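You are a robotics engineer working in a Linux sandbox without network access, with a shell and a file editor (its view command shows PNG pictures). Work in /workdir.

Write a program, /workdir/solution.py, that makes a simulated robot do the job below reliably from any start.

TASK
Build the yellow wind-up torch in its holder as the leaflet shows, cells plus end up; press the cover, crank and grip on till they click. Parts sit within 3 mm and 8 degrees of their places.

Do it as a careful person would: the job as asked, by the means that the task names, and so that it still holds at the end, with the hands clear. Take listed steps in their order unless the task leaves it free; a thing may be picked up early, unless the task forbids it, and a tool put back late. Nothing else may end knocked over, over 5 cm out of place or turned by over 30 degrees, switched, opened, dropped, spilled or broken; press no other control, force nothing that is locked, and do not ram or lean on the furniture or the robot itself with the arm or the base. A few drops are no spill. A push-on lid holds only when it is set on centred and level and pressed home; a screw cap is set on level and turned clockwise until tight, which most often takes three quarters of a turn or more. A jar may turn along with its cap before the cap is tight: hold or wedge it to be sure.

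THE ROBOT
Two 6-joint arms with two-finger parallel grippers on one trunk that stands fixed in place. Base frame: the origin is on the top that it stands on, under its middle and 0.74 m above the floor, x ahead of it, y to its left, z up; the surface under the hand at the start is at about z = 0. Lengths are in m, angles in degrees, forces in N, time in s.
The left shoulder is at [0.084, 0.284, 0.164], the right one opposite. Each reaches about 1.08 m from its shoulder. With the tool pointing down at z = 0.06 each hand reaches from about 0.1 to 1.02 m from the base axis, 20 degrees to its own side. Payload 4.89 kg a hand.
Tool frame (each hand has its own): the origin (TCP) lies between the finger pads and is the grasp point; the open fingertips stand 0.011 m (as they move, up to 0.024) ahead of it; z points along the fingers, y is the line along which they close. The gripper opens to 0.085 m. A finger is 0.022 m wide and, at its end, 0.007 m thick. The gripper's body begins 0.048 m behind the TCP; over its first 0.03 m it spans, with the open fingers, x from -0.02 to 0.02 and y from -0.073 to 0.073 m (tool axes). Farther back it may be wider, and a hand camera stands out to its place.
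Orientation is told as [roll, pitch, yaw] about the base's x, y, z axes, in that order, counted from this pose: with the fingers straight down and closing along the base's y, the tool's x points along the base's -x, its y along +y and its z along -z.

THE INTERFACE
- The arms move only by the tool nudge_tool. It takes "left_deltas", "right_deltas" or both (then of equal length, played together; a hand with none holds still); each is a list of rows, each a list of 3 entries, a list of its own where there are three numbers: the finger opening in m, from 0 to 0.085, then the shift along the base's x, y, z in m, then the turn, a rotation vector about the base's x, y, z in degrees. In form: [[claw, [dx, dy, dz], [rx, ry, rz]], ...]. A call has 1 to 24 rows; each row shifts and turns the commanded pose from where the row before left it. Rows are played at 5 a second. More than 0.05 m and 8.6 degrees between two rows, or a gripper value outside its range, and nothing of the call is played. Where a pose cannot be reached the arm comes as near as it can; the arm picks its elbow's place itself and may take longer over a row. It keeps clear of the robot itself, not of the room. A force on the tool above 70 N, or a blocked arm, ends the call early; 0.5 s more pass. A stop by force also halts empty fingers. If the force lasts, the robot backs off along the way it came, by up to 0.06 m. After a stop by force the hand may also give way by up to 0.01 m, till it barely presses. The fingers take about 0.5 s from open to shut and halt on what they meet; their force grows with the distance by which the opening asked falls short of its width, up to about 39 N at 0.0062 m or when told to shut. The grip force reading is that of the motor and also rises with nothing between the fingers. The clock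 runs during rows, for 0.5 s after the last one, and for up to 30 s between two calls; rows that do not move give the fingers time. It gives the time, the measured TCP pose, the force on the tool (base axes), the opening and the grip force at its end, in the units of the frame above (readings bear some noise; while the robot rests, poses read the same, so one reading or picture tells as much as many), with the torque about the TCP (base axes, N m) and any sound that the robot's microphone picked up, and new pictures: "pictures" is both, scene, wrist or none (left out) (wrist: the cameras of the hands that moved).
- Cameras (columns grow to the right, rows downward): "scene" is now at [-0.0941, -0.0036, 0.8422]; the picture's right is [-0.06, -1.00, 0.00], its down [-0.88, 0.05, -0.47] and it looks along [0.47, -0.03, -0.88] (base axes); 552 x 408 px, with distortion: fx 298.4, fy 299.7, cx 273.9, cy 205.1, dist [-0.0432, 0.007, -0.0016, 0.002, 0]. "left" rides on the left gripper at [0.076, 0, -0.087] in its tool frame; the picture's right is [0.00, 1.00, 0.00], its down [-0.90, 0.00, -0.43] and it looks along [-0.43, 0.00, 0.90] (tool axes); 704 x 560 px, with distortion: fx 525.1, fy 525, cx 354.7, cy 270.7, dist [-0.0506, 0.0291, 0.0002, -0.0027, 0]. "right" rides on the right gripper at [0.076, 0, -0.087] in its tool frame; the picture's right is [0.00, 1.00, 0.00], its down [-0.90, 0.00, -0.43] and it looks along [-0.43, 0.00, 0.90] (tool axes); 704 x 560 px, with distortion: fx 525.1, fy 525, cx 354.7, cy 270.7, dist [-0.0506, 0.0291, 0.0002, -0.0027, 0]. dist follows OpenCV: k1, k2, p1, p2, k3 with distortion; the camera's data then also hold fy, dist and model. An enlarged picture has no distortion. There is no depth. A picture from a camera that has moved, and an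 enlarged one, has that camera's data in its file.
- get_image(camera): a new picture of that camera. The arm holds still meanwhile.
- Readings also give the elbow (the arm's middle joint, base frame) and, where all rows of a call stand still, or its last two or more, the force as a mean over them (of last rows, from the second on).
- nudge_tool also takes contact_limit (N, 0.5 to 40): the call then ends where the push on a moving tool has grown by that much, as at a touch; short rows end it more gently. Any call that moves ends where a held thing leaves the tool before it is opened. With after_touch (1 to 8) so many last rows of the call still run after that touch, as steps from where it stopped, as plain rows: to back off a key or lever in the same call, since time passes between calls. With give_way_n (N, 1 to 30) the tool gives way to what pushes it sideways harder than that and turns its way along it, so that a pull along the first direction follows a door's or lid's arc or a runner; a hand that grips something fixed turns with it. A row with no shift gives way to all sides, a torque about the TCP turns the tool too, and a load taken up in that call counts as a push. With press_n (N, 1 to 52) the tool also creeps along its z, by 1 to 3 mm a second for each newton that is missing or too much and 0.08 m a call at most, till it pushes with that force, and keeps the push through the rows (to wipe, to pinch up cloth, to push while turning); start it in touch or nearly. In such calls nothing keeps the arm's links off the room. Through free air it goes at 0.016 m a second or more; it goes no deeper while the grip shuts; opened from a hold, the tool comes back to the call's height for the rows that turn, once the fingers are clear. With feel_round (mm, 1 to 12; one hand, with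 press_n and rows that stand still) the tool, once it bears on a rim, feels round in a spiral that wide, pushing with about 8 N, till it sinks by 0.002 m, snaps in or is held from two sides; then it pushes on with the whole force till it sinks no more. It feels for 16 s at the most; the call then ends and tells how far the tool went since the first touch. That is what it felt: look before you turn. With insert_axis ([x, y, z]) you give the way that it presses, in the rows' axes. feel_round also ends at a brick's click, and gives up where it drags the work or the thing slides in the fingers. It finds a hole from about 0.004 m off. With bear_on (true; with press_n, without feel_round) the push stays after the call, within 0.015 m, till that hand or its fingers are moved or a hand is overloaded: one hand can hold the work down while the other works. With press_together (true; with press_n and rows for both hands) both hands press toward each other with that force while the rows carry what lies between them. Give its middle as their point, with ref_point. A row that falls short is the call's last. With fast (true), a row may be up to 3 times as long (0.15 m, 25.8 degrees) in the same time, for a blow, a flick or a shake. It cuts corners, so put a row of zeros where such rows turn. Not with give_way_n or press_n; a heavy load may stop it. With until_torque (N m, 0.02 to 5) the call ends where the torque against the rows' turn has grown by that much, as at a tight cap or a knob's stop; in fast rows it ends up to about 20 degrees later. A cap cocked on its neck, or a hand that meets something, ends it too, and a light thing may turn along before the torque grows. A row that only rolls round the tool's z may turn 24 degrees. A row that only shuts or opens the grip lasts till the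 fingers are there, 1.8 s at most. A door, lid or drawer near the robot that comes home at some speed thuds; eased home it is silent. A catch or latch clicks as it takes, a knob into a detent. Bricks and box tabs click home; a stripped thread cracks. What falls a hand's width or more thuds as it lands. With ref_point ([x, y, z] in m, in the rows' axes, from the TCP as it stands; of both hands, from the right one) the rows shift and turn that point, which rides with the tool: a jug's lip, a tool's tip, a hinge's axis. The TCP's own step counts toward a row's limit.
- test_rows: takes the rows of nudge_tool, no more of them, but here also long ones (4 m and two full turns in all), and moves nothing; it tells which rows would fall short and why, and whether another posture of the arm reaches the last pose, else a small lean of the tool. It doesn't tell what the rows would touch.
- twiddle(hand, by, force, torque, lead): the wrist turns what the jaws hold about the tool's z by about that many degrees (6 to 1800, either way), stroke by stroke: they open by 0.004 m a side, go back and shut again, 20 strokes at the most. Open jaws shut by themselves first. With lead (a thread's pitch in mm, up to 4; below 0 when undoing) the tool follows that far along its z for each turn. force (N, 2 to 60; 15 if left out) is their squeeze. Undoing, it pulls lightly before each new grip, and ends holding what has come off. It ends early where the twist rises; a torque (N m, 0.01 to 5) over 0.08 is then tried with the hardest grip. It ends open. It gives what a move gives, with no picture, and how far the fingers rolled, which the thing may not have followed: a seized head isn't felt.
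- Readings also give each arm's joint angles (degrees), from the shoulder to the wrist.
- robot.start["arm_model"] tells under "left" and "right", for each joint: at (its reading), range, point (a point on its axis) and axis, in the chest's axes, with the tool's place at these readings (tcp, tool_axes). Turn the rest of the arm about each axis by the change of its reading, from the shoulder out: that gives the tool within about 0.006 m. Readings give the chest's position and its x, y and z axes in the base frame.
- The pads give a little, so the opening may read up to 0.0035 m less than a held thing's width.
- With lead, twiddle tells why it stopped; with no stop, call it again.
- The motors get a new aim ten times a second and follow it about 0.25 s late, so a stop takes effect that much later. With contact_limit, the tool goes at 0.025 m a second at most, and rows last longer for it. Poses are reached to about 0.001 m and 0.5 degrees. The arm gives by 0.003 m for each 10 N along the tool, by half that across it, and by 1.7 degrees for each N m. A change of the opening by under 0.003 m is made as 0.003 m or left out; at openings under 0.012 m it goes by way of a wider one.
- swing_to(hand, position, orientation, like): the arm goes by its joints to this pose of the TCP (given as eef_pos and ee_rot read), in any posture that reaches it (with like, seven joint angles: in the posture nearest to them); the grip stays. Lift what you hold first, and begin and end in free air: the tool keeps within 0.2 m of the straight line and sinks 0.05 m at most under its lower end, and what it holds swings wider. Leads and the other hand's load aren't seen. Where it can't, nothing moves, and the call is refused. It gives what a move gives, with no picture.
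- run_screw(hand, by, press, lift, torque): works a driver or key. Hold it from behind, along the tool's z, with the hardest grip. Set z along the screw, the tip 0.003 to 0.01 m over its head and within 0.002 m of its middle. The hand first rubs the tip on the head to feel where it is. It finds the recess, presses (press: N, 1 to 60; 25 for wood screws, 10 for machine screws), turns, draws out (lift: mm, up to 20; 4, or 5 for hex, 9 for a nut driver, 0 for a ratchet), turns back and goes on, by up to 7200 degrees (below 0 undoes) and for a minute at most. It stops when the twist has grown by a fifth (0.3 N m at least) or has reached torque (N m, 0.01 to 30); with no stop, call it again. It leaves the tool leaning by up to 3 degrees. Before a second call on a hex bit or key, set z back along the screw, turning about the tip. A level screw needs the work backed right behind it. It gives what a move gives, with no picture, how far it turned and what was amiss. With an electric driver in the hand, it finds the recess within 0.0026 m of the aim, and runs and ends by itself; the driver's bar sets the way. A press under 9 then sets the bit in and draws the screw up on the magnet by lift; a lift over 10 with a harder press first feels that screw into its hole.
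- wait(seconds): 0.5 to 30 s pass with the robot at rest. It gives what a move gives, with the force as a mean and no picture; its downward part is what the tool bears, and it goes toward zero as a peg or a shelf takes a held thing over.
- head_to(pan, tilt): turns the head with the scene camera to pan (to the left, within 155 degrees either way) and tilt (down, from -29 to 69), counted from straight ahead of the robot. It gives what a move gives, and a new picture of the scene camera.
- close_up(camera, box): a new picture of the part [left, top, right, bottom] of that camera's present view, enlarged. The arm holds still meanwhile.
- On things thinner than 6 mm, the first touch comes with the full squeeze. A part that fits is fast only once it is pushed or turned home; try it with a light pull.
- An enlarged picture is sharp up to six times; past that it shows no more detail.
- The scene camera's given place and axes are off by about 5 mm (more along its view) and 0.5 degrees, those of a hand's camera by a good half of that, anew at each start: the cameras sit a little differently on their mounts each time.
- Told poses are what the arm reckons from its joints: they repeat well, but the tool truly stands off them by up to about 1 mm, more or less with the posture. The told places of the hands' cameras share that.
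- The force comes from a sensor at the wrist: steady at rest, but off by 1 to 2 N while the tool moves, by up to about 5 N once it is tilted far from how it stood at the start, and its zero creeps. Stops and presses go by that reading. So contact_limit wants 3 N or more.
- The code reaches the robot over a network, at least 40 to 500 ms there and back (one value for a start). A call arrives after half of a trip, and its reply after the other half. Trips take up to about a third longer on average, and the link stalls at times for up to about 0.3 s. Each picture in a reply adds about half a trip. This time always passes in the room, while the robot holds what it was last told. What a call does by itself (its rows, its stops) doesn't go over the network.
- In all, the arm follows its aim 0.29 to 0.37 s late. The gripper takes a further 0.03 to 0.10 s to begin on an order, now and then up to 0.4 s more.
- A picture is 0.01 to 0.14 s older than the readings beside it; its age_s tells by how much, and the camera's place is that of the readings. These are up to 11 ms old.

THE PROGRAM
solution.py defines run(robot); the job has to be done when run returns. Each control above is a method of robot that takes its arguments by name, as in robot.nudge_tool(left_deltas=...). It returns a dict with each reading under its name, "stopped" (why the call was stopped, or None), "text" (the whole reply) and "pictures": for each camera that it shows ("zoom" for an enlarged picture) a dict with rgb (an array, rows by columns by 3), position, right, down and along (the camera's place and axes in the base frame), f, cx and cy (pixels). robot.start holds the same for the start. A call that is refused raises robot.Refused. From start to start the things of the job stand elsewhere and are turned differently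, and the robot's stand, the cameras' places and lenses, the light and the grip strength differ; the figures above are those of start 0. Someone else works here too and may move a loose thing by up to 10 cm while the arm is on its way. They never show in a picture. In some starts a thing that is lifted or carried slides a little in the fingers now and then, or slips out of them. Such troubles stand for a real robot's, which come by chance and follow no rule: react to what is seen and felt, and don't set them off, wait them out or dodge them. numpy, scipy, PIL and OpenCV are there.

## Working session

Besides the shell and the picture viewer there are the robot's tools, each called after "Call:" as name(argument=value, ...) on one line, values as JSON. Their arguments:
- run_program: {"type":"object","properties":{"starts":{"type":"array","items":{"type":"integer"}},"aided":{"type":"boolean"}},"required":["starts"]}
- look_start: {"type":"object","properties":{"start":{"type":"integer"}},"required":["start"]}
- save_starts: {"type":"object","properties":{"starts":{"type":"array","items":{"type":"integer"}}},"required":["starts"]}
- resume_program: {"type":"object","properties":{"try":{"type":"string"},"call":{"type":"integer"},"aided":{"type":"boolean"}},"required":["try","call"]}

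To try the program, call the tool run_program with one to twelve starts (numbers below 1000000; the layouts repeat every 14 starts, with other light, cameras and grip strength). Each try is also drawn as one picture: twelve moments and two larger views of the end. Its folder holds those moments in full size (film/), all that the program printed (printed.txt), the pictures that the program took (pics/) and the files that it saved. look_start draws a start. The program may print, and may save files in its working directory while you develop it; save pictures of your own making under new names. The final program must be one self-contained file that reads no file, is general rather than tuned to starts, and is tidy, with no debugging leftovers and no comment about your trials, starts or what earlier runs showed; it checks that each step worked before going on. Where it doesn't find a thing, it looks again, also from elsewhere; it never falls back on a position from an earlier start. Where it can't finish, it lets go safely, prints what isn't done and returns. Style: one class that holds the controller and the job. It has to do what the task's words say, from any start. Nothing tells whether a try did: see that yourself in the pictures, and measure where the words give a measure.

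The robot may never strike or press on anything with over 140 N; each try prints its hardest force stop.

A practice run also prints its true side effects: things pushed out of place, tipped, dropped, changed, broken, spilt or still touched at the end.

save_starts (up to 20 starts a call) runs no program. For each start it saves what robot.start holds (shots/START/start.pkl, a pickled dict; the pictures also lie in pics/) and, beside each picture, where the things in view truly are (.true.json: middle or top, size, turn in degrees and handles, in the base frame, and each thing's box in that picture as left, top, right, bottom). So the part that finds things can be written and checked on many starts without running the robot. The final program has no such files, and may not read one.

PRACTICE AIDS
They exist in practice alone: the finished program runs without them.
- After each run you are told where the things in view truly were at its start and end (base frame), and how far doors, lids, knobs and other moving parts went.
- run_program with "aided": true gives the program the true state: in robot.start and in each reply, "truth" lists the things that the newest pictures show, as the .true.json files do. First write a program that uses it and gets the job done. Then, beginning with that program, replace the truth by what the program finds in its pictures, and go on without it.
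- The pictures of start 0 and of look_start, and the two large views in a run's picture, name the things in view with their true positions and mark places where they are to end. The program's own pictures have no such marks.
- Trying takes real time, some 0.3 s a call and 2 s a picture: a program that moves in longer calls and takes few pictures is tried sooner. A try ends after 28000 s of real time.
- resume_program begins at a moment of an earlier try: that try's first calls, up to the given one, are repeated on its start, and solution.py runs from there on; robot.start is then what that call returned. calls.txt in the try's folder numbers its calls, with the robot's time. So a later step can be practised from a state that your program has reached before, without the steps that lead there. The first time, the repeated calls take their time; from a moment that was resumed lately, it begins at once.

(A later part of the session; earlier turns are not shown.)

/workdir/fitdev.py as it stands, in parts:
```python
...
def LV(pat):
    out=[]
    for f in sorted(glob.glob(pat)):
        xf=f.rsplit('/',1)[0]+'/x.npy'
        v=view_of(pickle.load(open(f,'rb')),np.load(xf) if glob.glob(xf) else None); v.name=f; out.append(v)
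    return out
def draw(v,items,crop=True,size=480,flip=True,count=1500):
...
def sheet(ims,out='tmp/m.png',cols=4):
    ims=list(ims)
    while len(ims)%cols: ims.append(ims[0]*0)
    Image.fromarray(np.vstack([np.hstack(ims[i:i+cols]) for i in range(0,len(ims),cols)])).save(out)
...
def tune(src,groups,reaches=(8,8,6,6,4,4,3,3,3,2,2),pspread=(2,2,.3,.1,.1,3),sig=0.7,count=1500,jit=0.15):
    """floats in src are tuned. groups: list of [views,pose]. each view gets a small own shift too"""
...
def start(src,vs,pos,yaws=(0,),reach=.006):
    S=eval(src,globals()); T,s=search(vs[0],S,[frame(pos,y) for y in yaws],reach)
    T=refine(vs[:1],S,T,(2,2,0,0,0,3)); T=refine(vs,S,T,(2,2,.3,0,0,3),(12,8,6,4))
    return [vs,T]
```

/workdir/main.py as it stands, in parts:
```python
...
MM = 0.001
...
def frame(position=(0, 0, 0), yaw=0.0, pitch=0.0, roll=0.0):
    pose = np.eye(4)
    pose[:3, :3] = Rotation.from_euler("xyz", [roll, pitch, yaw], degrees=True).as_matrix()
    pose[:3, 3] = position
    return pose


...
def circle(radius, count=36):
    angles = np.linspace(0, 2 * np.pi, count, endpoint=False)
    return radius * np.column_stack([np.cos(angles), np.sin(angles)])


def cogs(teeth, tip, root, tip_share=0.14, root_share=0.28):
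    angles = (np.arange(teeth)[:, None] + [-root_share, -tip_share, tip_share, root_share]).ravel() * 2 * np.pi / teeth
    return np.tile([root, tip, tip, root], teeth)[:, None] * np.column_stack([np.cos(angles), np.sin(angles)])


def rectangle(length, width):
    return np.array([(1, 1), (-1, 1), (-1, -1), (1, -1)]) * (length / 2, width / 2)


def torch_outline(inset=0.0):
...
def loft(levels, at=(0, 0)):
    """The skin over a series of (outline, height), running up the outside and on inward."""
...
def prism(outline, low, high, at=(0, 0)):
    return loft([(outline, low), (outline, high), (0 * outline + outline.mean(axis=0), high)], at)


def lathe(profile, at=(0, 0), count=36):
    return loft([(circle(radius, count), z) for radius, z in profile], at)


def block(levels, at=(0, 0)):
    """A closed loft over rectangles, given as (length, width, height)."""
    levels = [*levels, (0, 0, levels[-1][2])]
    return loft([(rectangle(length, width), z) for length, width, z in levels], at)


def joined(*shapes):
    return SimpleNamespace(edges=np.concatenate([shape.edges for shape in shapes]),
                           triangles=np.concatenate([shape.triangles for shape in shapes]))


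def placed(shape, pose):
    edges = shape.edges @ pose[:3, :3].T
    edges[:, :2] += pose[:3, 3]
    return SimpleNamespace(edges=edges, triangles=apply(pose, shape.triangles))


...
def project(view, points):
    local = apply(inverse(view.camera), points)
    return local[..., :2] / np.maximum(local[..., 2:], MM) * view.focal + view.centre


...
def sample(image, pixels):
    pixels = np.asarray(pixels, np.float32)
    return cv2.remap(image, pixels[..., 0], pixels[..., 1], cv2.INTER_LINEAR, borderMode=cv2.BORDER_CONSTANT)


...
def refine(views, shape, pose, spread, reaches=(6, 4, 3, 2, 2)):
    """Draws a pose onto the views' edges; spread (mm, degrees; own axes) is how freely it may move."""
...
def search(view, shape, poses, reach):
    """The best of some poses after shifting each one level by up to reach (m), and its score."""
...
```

View /workdir/tmp/m2.png

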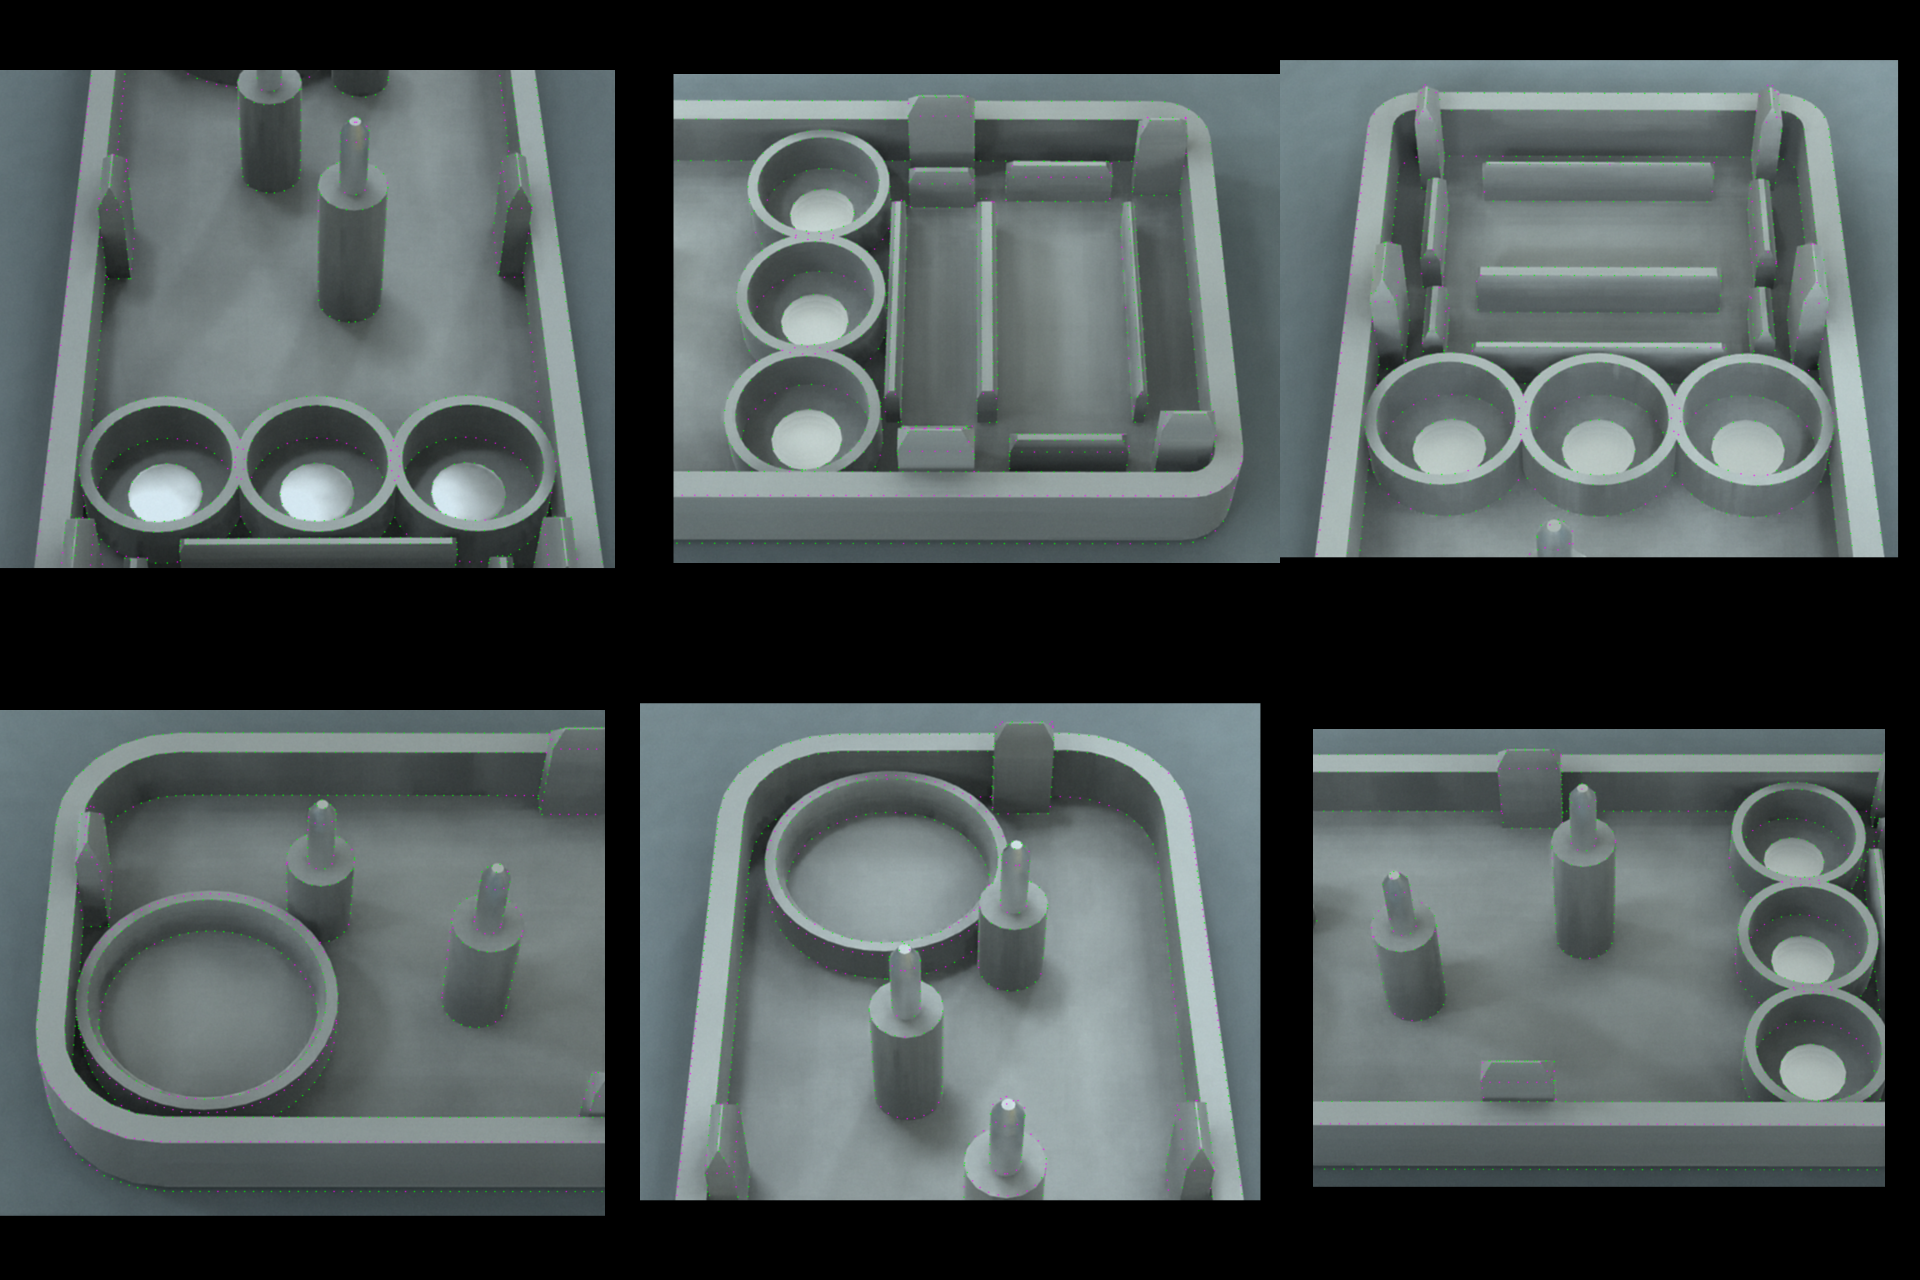

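```bash
cd /workdir && cat > tmp/t3.py <<'EOF'
import sys; sys.path.insert(0,'/workdir')
from fitdev import *
ims=[]
def job(src,specs,show=2,jit=.3,**kw):
    g=[start(src,LV(p),pos,yaws) for p,pos,yaws in specs]
    S=tune(src,g,jit=jit,**kw)
    l=[(v,T) for vs,T in g for v in vs]
    for v,T in l[:show]: ims.append(draw(v,[(S,T)],size=480,count=900))
def teeth(pat,pos,r,z,rng):
    v=LV(pat)[0]; best=[]
    for n in rng:
        S=prism(cogs(n,r,r-1.2),z-2,z); T,s=search(v,S,[frame(pos,y) for y in np.arange(0,1,.2)*360/n],.003); best.append((round(float(s),2),n))
    print(pat,r,sorted(best)[::-1][:3])
teeth(B+'white_90_88*',(.151,.258,0),14.5,3,range(42,52)); teeth(B+'white_90_88*',(.151,.258,0),5.3,12,range(13,19))
teeth(B+'blue_0_88*',(.143,.155,0),15.6,3,range(46,56)); teeth(B+'blue_0_88*',(.143,.155,0),5.3,12,range(13,19))
teeth(B+'red_0_45*',(-.015,.16,0),17.4,3,range(54,64)); teeth(B+'dynamo_0_45*',(.047,.086,0),4.5,20,range(11,16))
job('lathe([(6.5,0),(7.0,0.6),(7.0,14.9),(6.4,15.5),(2.0,15.5),(2.0,17.0),(0,17)])',[(A+'cell_*',(.209,-.127,0),[0])])
job('lathe([(5.0,0),(5.0,16.0),(3.3,18.0),(0,18)])',[(A+'button_*',(.21,.094,0),[0])])
job('lathe([(7.0,0),(7.0,14.3),(5.5,16.0),(0,16)])',[(A+'grip_*',(.114,.213,0),[0])])
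job('''joined(lathe([(8.0,0),(8.0,10.3),(7.2,11.0),(0,11)]),prism(rectangle(28,10.0),0,7.0,(16,0)),
 lathe([(5.6,0),(5.6,7.0),(2.25,7.0),(2.25,14.0),(1.3,15.0),(0,15)],(30.0,0)))''',[(A+'crank_*',(.3+.0099,.234-.0099,0),range(129,142,2))],4)
job('''joined(prism(rectangle(15.0,36.0),0,26.0),prism(np.array([(5.0,0),(-5.0,8.0),(-5.0,-8.0)]),26,26.2))''',[(A+'refl_*',(.233,.241,0),range(65,78,2))],2)
sheet(ims)
EOF
python tmp/t3.py
```

```text
runs/008_start10/v/white_90_88* 14.5 [(0.18, 46), (0.17, 45), (0.15, 47)]
runs/008_start10/v/white_90_88* 5.3 [(0.32, 17), (0.29, 16), (0.27, 15)]
runs/008_start10/v/blue_0_88* 15.6 [(0.18, 49), (0.16, 50), (0.16, 48)]
runs/008_start10/v/blue_0_88* 5.3 [(0.29, 16), (0.27, 15), (0.24, 18)]
runs/008_start10/v/red_0_45* 17.4 [(0.21, 56), (0.21, 55), (0.2, 61)]
runs/008_start10/v/dynamo_0_45* 4.5 [(0.36, 13), (0.31, 12), (0.3, 14)]
lathe([(6.32,0),(7.06,0.71),(6.95,14.99),(6.60,15.69),(1.96,15.63),(1.92,17.22),(0,17)])
  at [ 208.038 -127.118    0.158] yaw 0.49 tilt 0.04 support [0.726 0.41 ]
lathe([(4.94,0),(5.02,15.50),(3.21,17.55),(0,18)])
  at [209.757  94.135   0.256] yaw 0.06 tilt 0.06 support [0.906 0.979]
lathe([(7.04,0),(7.01,13.94),(5.50,15.48),(0,16)])
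  at [114.246 213.556   0.069] yaw 1.46 tilt 0.07 support [0.921 0.968]
joined(lathe([(8.00,0),(7.98,10.34),(6.99,11.39),(0,11)]),prism(rectangle(28,9.85),0,6.94,(16,0)),
 lathe([(5.96,0),(6.01,7.03),(2.50,7.01),(2.49,13.98),(1.37,15.23),(0,15)],(29.92,0)))
  at [309.667 224.381   0.415] yaw 134.71 tilt 0.05 support [0.672 0.618 0.792 0.81 ]
joined(prism(rectangle(14.82,35.95),0,25.79),prism(np.array([(5.26,0),(-4.72,7.14),(-4.74,-7.15)]),26,26.02))
  at [233.399 241.42    0.602] yaw 70.84 tilt 0.24 support [0.863 0.903 0.949 0.831]
```

View /workdir/tmp/m.png

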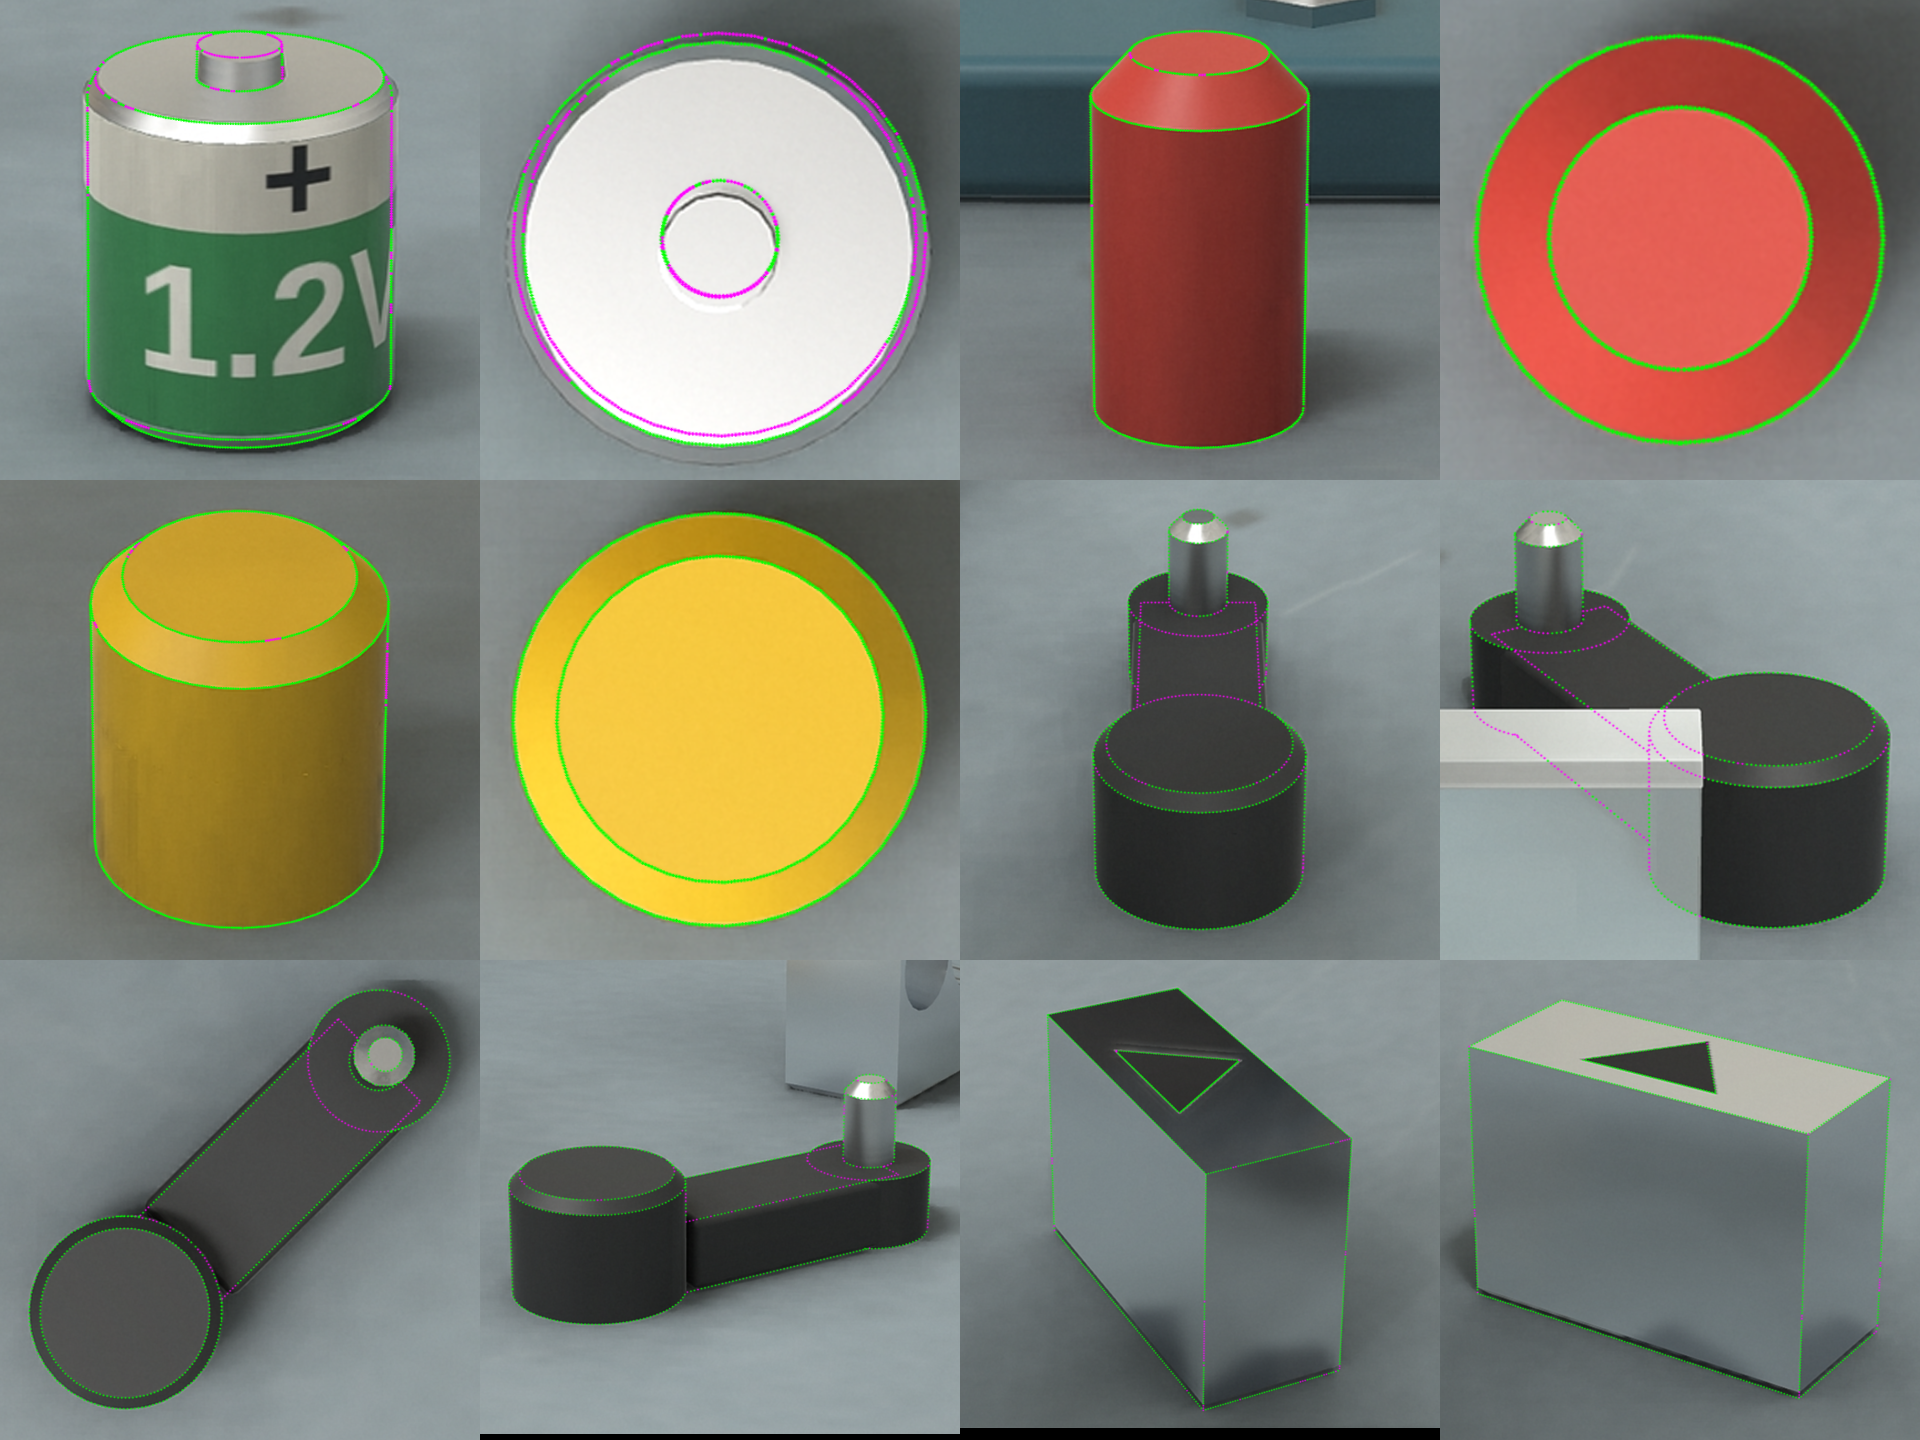

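```bash
cd /workdir && cat > tmp/t3.py <<'EOF'
import sys; sys.path.insert(0,'/workdir')
from fitdev import *
ims=[]
def job(src,specs,show=2,jit=.3,**kw):
    g=[start(src,LV(p),pos,yaws) for p,pos,yaws in specs]
    S=tune(src,g,jit=jit,**kw)
    l=[(v,T) for vs,T in g for v in vs]
    for v,T in l[:show]: ims.append(draw(v,[(S,T)],size=480,count=900))
def teeth(pat,pos,r,z,lo):
    v=LV(pat)[0]; best=(0,)
    for dx in np.arange(-1.5,1.6,.3):
      for dy in np.arange(-1.5,1.6,.3):
        P=np.c_[circle(r,1024)+(dx,dy),np.full(1024,z)]*MM+pos
        F=abs(np.fft.rfft(sample(v.rgb.astype(np.float32).sum(2),project(v,P)[None])[0]))[lo:90]
        best=max(best,(F.max(),F.argmax()+lo,round(dx,1),round(dy,1)))
    print(pat,r,best)
teeth(B+'white_90_88*',(.151,.258,0),13.9,3.4,30); teeth(B+'white_90_88*',(.151,.258,0),4.9,12,10)
teeth(B+'blue_0_88*',(.143,.155,0),15.0,3.4,30); teeth(B+'blue_0_88*',(.143,.155,0),4.9,12,10)
teeth(B+'red_0_45*',(-.015,.16,0),16.8,3.4,30); teeth(B+'dynamo_0_45*',(.047,.086,0),4.0,20,9)
job('lathe([(6.5,0),(7.15,0.6),(7.15,15.0),(6.5,15.6),(2.0,15.6),(2.0,17.0),(0,17)])',[(A+'cell_*',(.2085,-.1273,0),[0])])
job('''joined(prism(rectangle(8.0,34.0),0,7.0),prism(rectangle(1.6,32.0),7,21.0),prism(rectangle(8.0,10.0),16.0,22.0),
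 lathe([(1.7,22),(1.7,26.5),(0.6,28.0),(0,28)],(0,0),18))''',[(A+'board_*',(.306,.137,.004),range(100,110,2))],4)
job('''joined(prism(rectangle(5.6,38.0),0,26.8),prism(rectangle(5.8,38.2),26.8,28.0))''',[(A+'lens_*',(.296,.176,.004),range(100,110,2))],3)
job('''joined(loft([(torch_outline(),0),(torch_outline(),24.0),(torch_outline(3.0),27.0)]),
 lathe([(4.8,27),(4.8,24.0)],(-3.4,4.1)),lathe([(5.8,27),(5.8,24.0)],(39.5,0)))''',[(B+'cover*',(.291,-.179,0),range(-92,-86))],3)
sheet(ims)
EOF
python tmp/t3.py
```

```text
runs/008_start10/v/white_90_88* 13.9 (np.float32(51087.414), np.int64(46), np.float64(0.6), np.float64(-0.9))
runs/008_start10/v/white_90_88* 4.9 (np.float32(93352.61), np.int64(17), np.float64(-0.6), np.float64(-0.3))
runs/008_start10/v/blue_0_88* 15.0 (np.float32(22891.664), np.int64(50), np.float64(0.0), np.float64(0.0))
runs/008_start10/v/blue_0_88* 4.9 (np.float32(44012.395), np.int64(17), np.float64(-0.9), np.float64(0.3))
runs/008_start10/v/red_0_45* 16.8 (np.float32(30079.193), np.int64(55), np.float64(0.6), np.float64(0.9))
runs/008_start10/v/dynamo_0_45* 4.0 (np.float32(52312.926), np.int64(12), np.float64(-1.5), np.float64(0.6))
lathe([(6.31,0),(7.14,0.76),(7.07,14.94),(6.54,15.71),(1.96,15.65),(2.06,17.18),(0,17)])
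  at [ 207.928 -127.035    0.108] yaw -0.31 tilt 0.01 support [0.803 0.358]
joined(prism(rectangle(8.02,33.92),0,6.98),prism(rectangle(1.64,32.90),7,20.94),prism(rectangle(7.98,9.91),16.09,21.97),
 lathe([(1.62,22),(1.61,26.80),(0.81,27.92),(0,28)],(0,0),18))
  at [305.987 137.65    4.316] yaw 103.74 tilt 0.11 support [0.664 0.648 0.88  0.607 0.734]
joined(prism(rectangle(5.62,37.95),0,26.21),prism(rectangle(5.70,38.02),26.23,27.72))
  at [296.397 176.387   4.593] yaw 103.71 tilt 0.16 support [0.727 0.767 0.897 0.729 0.719]
joined(loft([(torch_outline(),0),(torch_outline(),24.28),(torch_outline(2.72),27.52)]),
 lathe([(5.27,27),(5.19,24.03)],(-3.21,4.12)),lathe([(6.29,27),(6.29,23.94)],(39.61,0)))
  at [ 289.925 -177.884    0.297] yaw -88.60 tilt 0.14 support [0.49  0.46  0.471 0.472 0.436 0.455 0.497 0.552]
```

View /workdir/tmp/m.png

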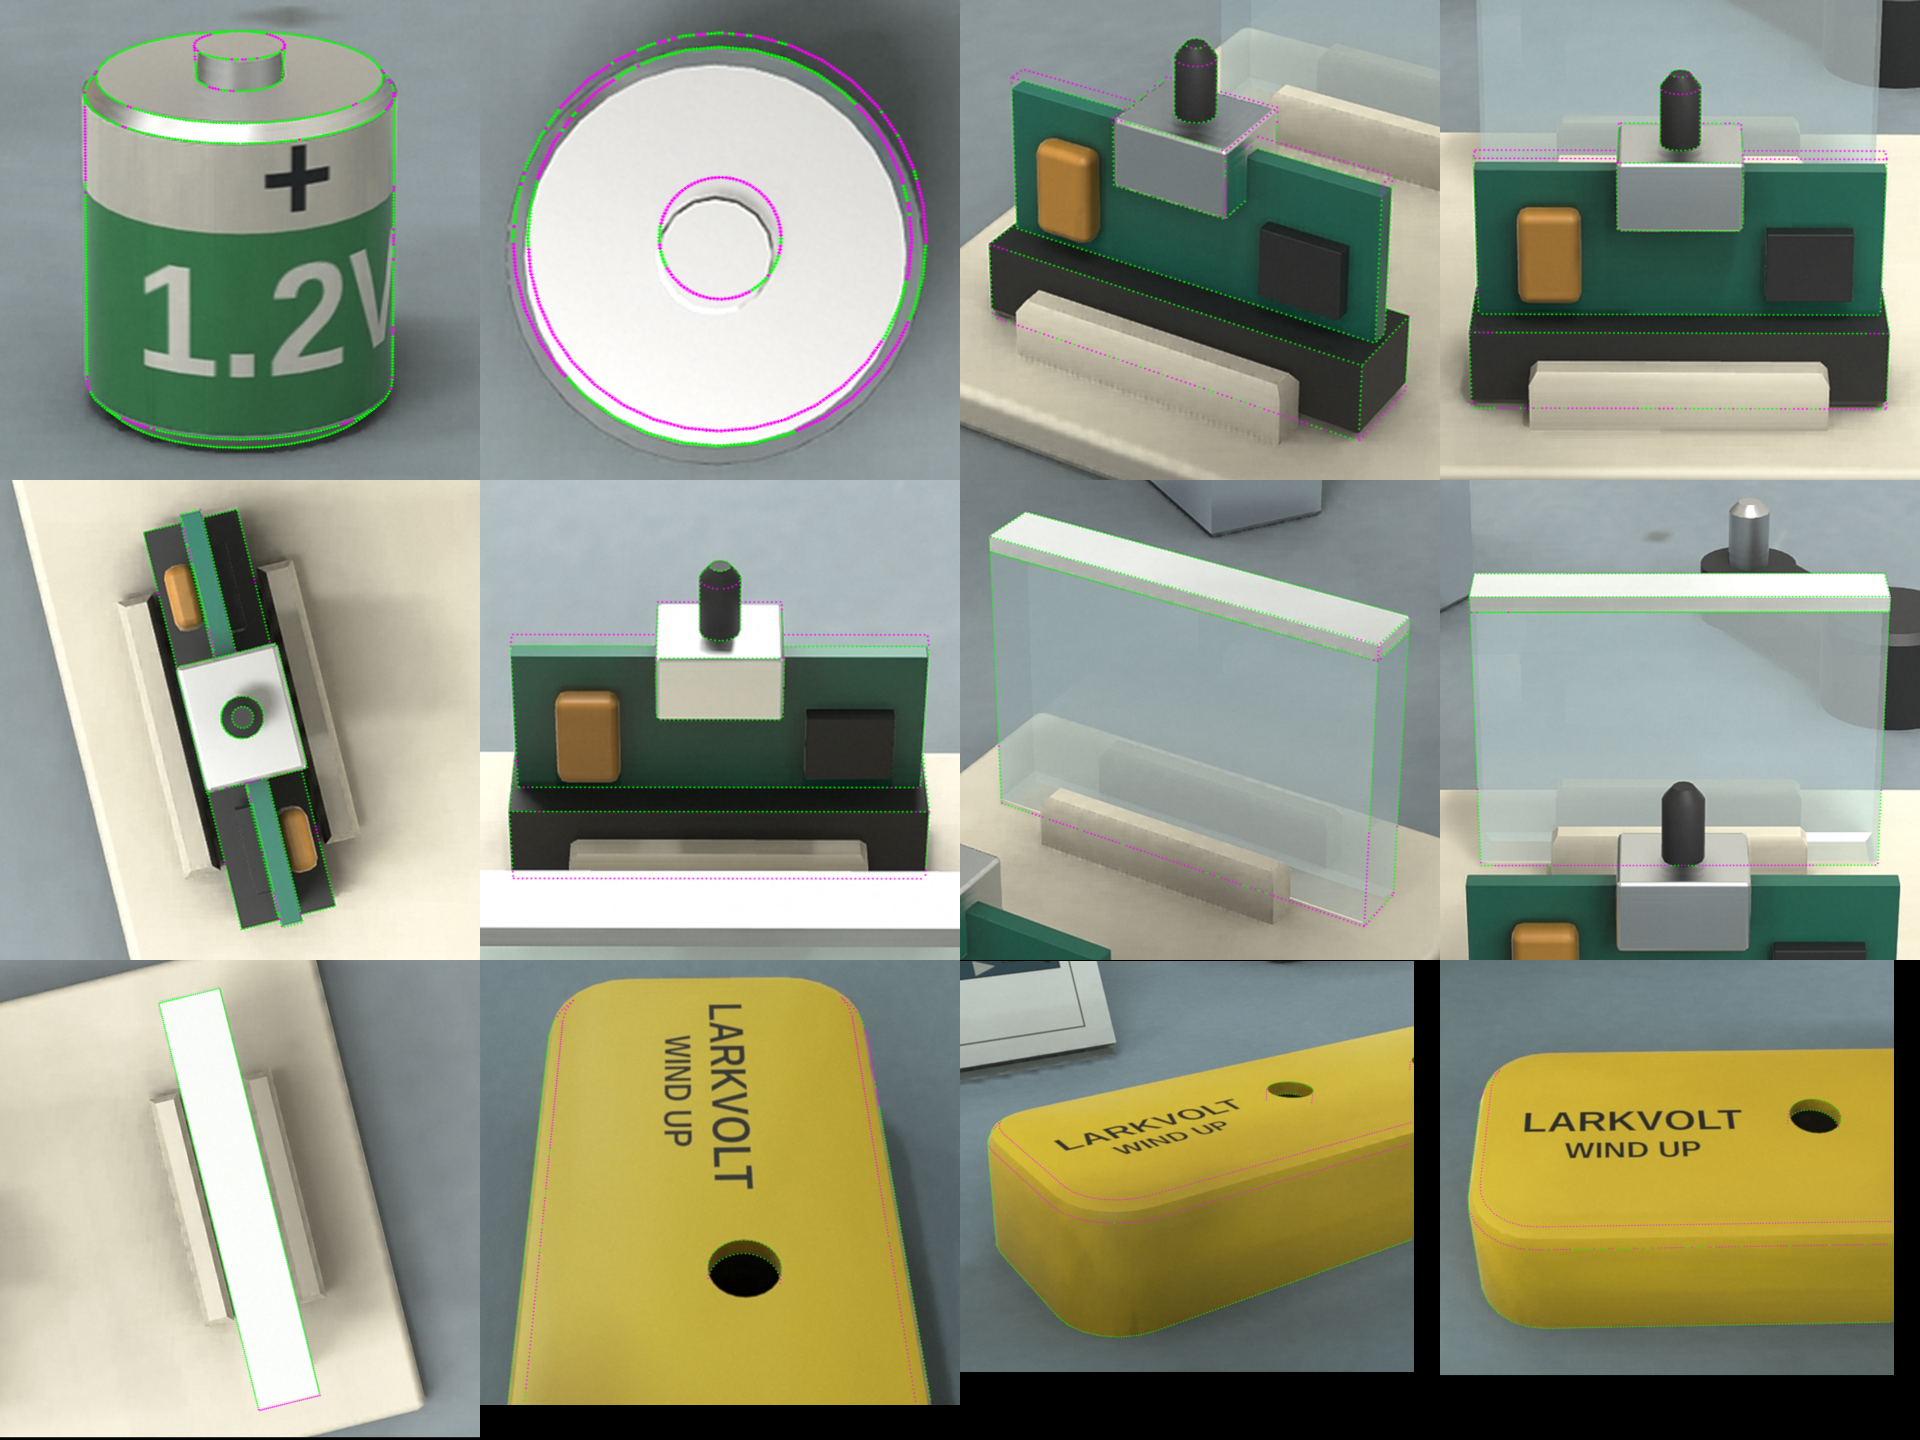

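```bash
cd /workdir && cat >> fitdev.py <<'EOF'
def start(src,vs,pos,yaws=(0,),reach=.004):
    S=eval(src,globals()); T,s=search(vs[0],S,[frame(pos,y) for y in yaws],reach)
    T,s=search(vs[0],S,[frame(T[:3,3],y) for y in yaws],.0015)
    T=refine(vs[:1],S,T,(2,2,0,0,0,3),(3,2)); T=refine(vs,S,T,(2,2,.3,0,0,3),(8,6,4))
    return [vs,T]
ims=[]
def job(src,specs,show=2,jit=.3,**kw):
    g=[start(src,sum([LV(q) for q in p.split()],[]),pos,yaws) for p,pos,yaws in specs]
    S=tune(src,g,jit=jit,**kw)
    l=[(v,T) for vs,T in g for v in vs]
    for v,T in l[:show]: ims.append(draw(v,[(S,T)],size=480,count=900))
def spin(shape,a): return placed(shape,frame(yaw=a))
EOF
cat > tmp/t3.py <<'EOF'
import sys; sys.path.insert(0,'/workdir')
from fitdev import *
for n in (12,13):
  job(f'''joined(lathe([(11.4,0),(12.0,0.6),(12.0,9.3),(11.3,10.0),(0,10)]),prism(cogs({n},4.5,3.4,0.14,0.28),10,20.0))''',[(B+'dynamo_0* '+B+'dynamo_90*',(.047,.086,0),range(0,30,3))],1)
job('''joined(prism(cogs(46,14.6,13.4,0.14,0.28),0,3.0),loft([(cogs(17,5.3,4.2,0.14,0.28),3),(cogs(17,5.3,4.2),12.0),(circle(1.7,68),12.0)]))''',[(B+'white_90_88* '+B+'white_*45* '+B+'white*30*',(.151,.258,0),np.arange(0,180,1))],3)
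job('''joined(prism(cogs(50,15.7,14.5,0.14,0.28),0,3.0),loft([(cogs(17,5.3,4.2,0.14,0.28),3),(cogs(17,5.3,4.2),12.0),(circle(1.7,68),12.0)]))''',[(B+'blue_0_88* '+B+'blue_*45*',(.143,.155,0),np.arange(0,180,1))],1)
job('''joined(prism(cogs(55,17.3,16.1,0.14,0.28),0,3.0),lathe([(5.5,3),(5.5,10.0),(3.7,10.0),(3.7,23.0),(2.6,24.7),(0,25)]))''',[(B+'red*',(-.015,.16,0),np.arange(0,6.5,.7))],2)
job('''joined(loft([(torch_outline(),0),(torch_outline(),24.3),(torch_outline(1.0),27.0)]),
 lathe([(5.27,27),(5.25,27),(5.2,24.0)],(-3.4,4.1)),lathe([(6.3,27),(6.28,27),(6.28,24.0)],(39.5,0)))''',[(B+'cover*',(.2899,-.1779,0),np.arange(-90,-87,.3))],2)
job('''joined(prism(rectangle(68.0,52.0),0,4.0),*[block([(3.0,26.0,4),(3.0,26.0,7.5),(1.5,25.0,9.0)],(x,0)) for x in (-26.0,-14.0,15.3,24.7)])''',[(A+'lens_0_89* '+A+'board_0_89* '+A+'board_*_[23]* '+A+'lens_*_[23]*',(.3012,.157,0),[103.7])],2,jit=.1)
sheet(ims)
EOF
python tmp/t3.py
```

```text
joined(lathe([(11.23,0),(12.13,1.05),(12.10,9.46),(11.53,10.17),(0,10)]),prism(cogs(12,4.50,3.14,0.15,0.32),10,19.91))
  at [45.457 86.599  0.002] yaw 22.57 tilt 0.02 support [0.643 0.293]
joined(lathe([(11.44,0),(12.15,0.82),(12.13,9.28),(11.55,9.98),(0,10)]),prism(cogs(13,4.61,3.47,0.14,0.33),10,20.06))
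  at [45.121 86.61  -0.097] yaw 18.88 tilt 0.01 support [0.809 0.209]
joined(prism(cogs(46,14.61,13.40,0.13,0.34),0,2.95),loft([(cogs(17,5.23,4.42,0.30,0.27),3),(cogs(17,5.43,4.19),11.97),(circle(1.81,68),12.01)]))
  at [151.661 257.536  -0.112] yaw 78.17 tilt 0.02 support [0.211 0.195 0.176 0.277]
joined(prism(cogs(50,15.83,14.61,0.13,0.36),0,2.79),loft([(cogs(17,5.10,4.42,0.27,0.31),3),(cogs(17,5.37,4.38),12.14),(circle(1.85,68),12.18)]))
  at [142.967 155.37    0.027] yaw 154.72 tilt 0.02 support [0.256 0.209 0.213]
joined(prism(cogs(55,17.41,16.19,0.15,0.34),0,2.99),lathe([(5.49,3),(5.66,9.89),(3.45,9.88),(3.87,22.98),(2.52,24.53),(0,25)]))
  at [-14.987 159.912  -0.058] yaw 1.20 tilt 0.01 support [0.396 0.318]
joined(loft([(torch_outline(),0),(torch_outline(),24.16),(torch_outline(0.54),26.36)]),
 lathe([(5.20,27),(5.19,27),(5.13,23.98)],(-3.18,4.13)),lathe([(6.19,27),(6.18,27),(6.19,23.95)],(39.60,0)))
  at [ 289.884 -177.874    0.414] yaw -88.57 tilt 0.11 support [0.79  0.849 0.849 0.728 0.748 0.901 0.865 0.804]
joined(prism(rectangle(67.97,51.71),0,3.58),*[block([(3.29,25.61,4),(3.19,24.63,7.02),(1.86,24.25,9.00)],(x,0)) for x in (-26.12,-13.94,15.12,24.87)])
  at [301.035 157.101   0.287] yaw 103.78 tilt 0.19 support [0.606 0.666 0.444 0.464 0.203 0.68  0.529 0.627 0.399 0.288]
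```

View /workdir/tmp/m.png

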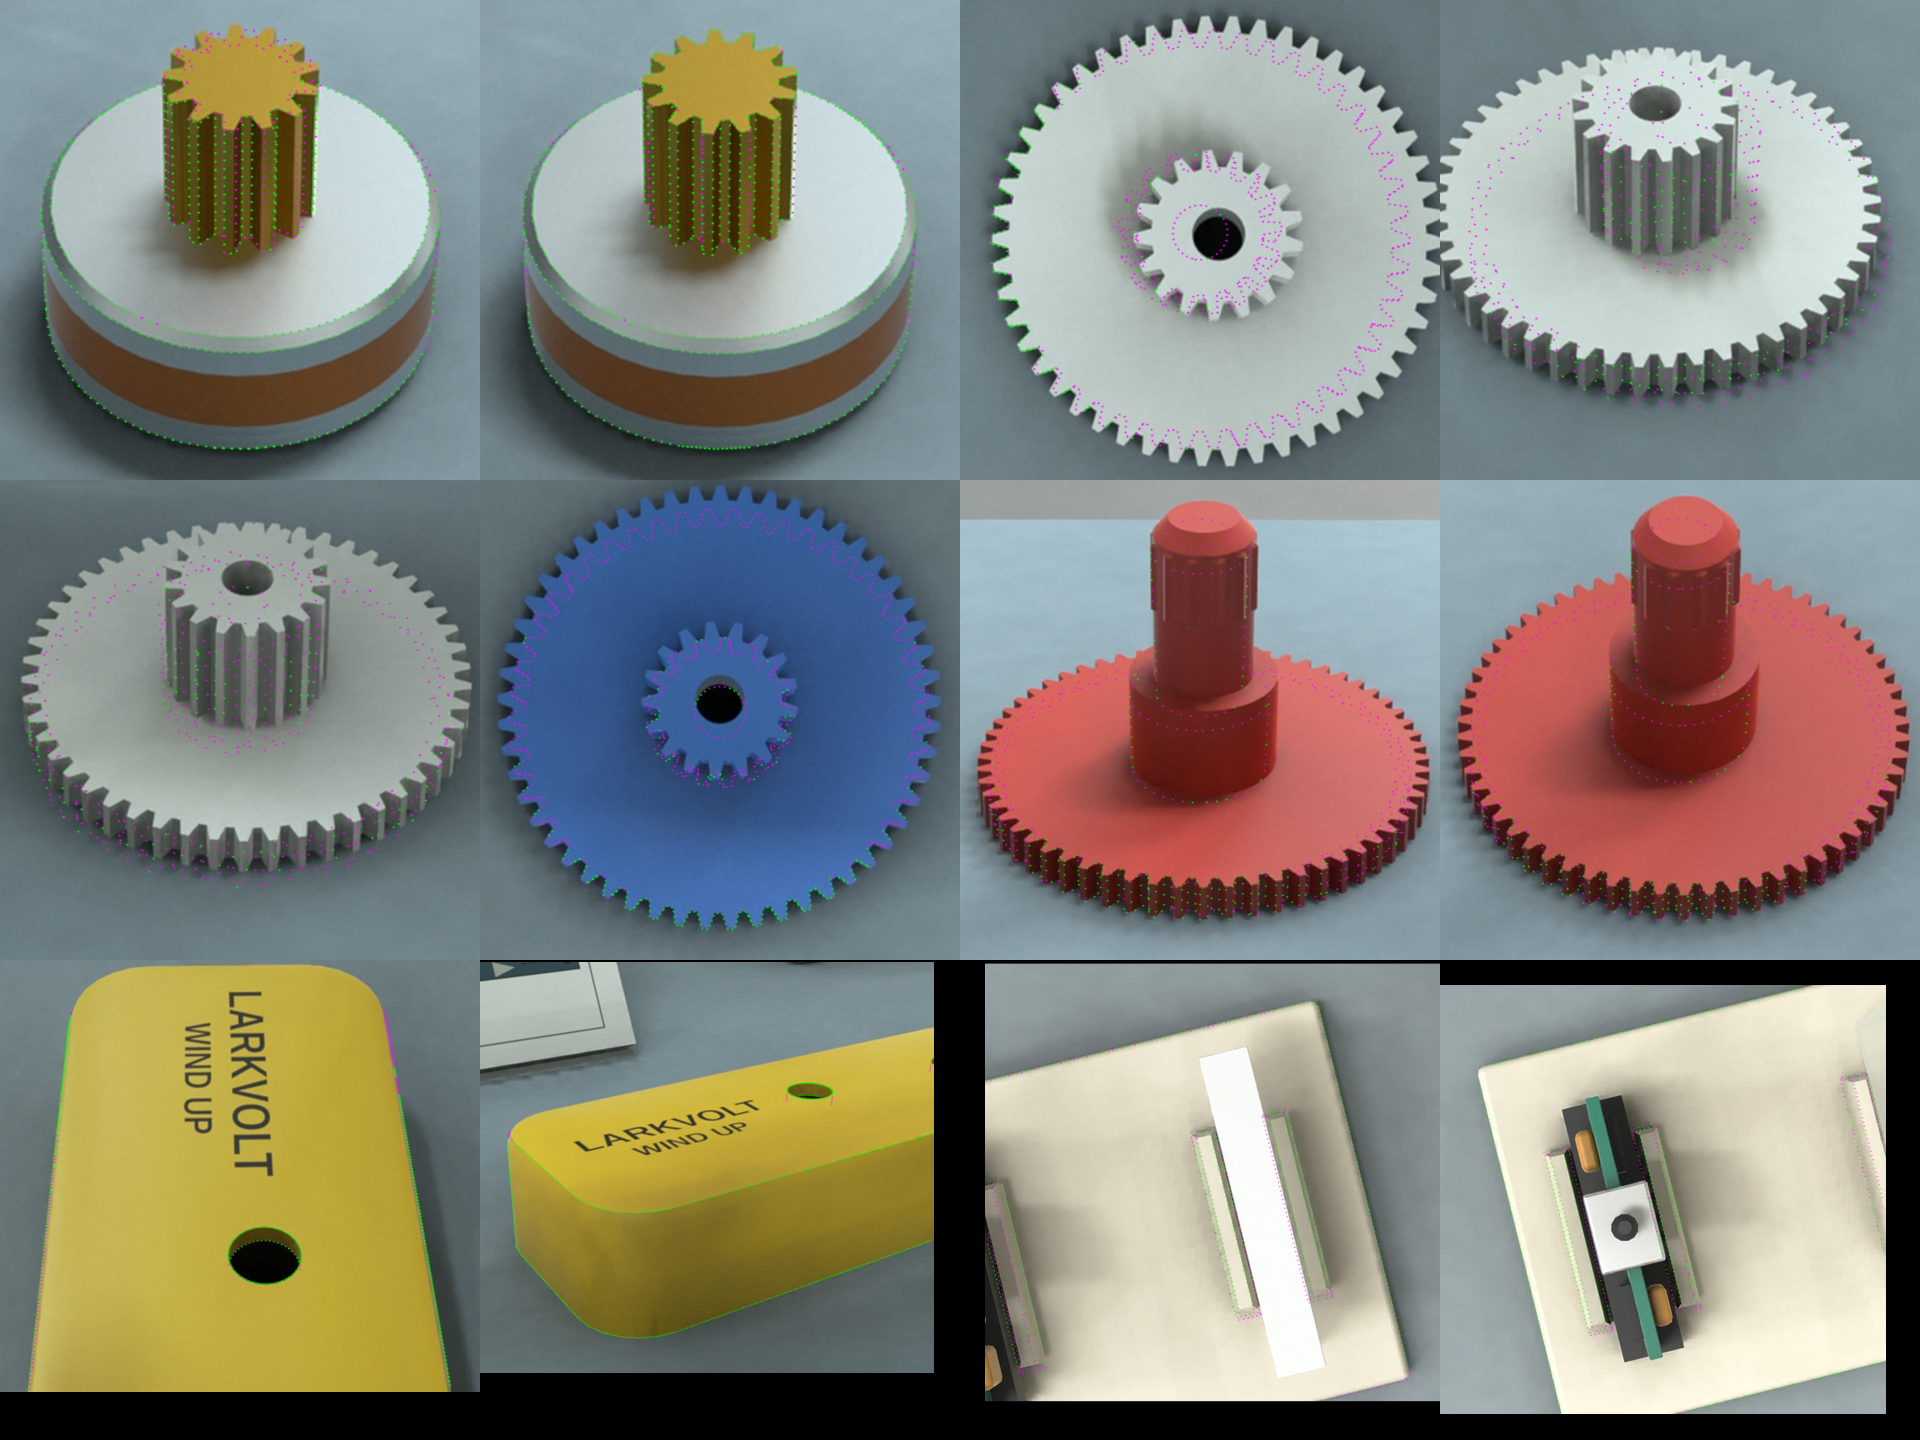

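```bash
cd /workdir && cat > tmp/t3.py <<'EOF'
import sys; sys.path.insert(0,'/workdir')
from fitdev import *
def teeth(pat,pos,rs,z,lo):
    v=LV(pat)[0]; best=(0,)
    for r in rs:
     for dx in np.arange(-1.5,1.6,.2):
      for dy in np.arange(-1.5,1.6,.2):
        P=np.c_[circle(r,1024)+(dx,dy),np.full(1024,z)]*MM+pos
        F=abs(np.fft.rfft(sample(v.rgb.astype(np.float32).sum(2),project(v,P)[None])[0]))[lo:90]
        best=max(best,(int(F.max()),int(F.argmax()+lo),float(r),round(float(dx),1),round(float(dy),1)))
    print(pat,best); return best[1]
w=teeth(B+'white_90_88*',(.151,.258,0),(14.4,14.8,15.2),3.,30); p=teeth(B+'white_90_88*',(.151,.258,0),(4.9,5.2),12,10)
b=teeth(B+'blue_0_88*',(.143,.155,0),(15.6,16,16.4),3.,30); q=teeth(B+'blue_0_88*',(.143,.155,0),(4.9,5.2),12,10)
r=teeth(B+'red_0_45*',(-.015,.16,0),(17.2,17.6,18),3.,30)
job(f'''joined(prism(cogs({w},15.3,14.1,0.14,0.33),0,3.0),loft([(cogs({p},5.6,4.5,0.14,0.33),3),(cogs({p},5.6,4.5,0.14,0.33),12.0),(circle(1.7,4*{p}),12.0)]))''',[(B+'white_90_88* '+B+'white_*45* '+B+'white*30*',(.151,.258,0),np.arange(0,180,1))],2)
job(f'''joined(prism(cogs({b},16.5,15.3,0.14,0.33),0,3.0),loft([(cogs({q},5.6,4.5,0.14,0.33),3),(cogs({q},5.6,4.5,0.14,0.33),12.0),(circle(1.7,4*{q}),12.0)]))''',[(B+'blue_0_88* '+B+'blue_*45*',(.143,.155,0),np.arange(0,180,1))],1)
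job(f'''joined(prism(cogs({r},18.1,16.9,0.14,0.33),0,3.0),lathe([(5.5,3),(5.5,10.0),(3.7,10.0),(3.7,23.0),(2.6,24.7),(0,25)]))''',[(B+'red*',(-.015,.16,0),np.arange(0,6.5,.7))],1)
sheet(ims)
EOF
python tmp/t3.py
```

```text
runs/008_start10/v/white_90_88* (127298, 50, 14.8, -0.7, -0.3)
runs/008_start10/v/white_90_88* (92413, 17, 4.9, -0.5, -0.3)
runs/008_start10/v/blue_0_88* (53021, 53, 16.0, -1.1, 0.3)
runs/008_start10/v/blue_0_88* (44012, 17, 4.9, -0.9, 0.3)
runs/008_start10/v/red_0_45* (55939, 59, 18.0, -1.1, 0.3)
joined(prism(cogs(50,15.27,13.99,0.17,0.29),0,2.99),loft([(cogs(17,5.58,4.41,0.10,0.37),3),(cogs(17,5.63,4.44,0.13,0.38),12.04),(circle(1.72,4*17),12.10)]))
  at [150.412 257.632   0.225] yaw 3.05 tilt 0.03 support [0.47  0.204 0.219 0.261]
joined(prism(cogs(53,16.66,15.49,0.14,0.34),0,3.02),loft([(cogs(17,5.59,4.42,0.14,0.37),3),(cogs(17,5.61,4.44,0.16,0.37),12.01),(circle(1.73,4*17),12.06)]))
  at [142.034 155.424   0.545] yaw 146.00 tilt 0.04 support [0.837 0.726 0.165]
joined(prism(cogs(59,18.37,17.20,0.13,0.34),0,2.70),lathe([(5.82,3),(5.90,9.70),(3.94,9.89),(3.63,23.25),(2.56,24.61),(0,25)]))
  at [-15.303 160.391   0.096] yaw 5.62 tilt 0.02 support [0.347 0.293]
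```

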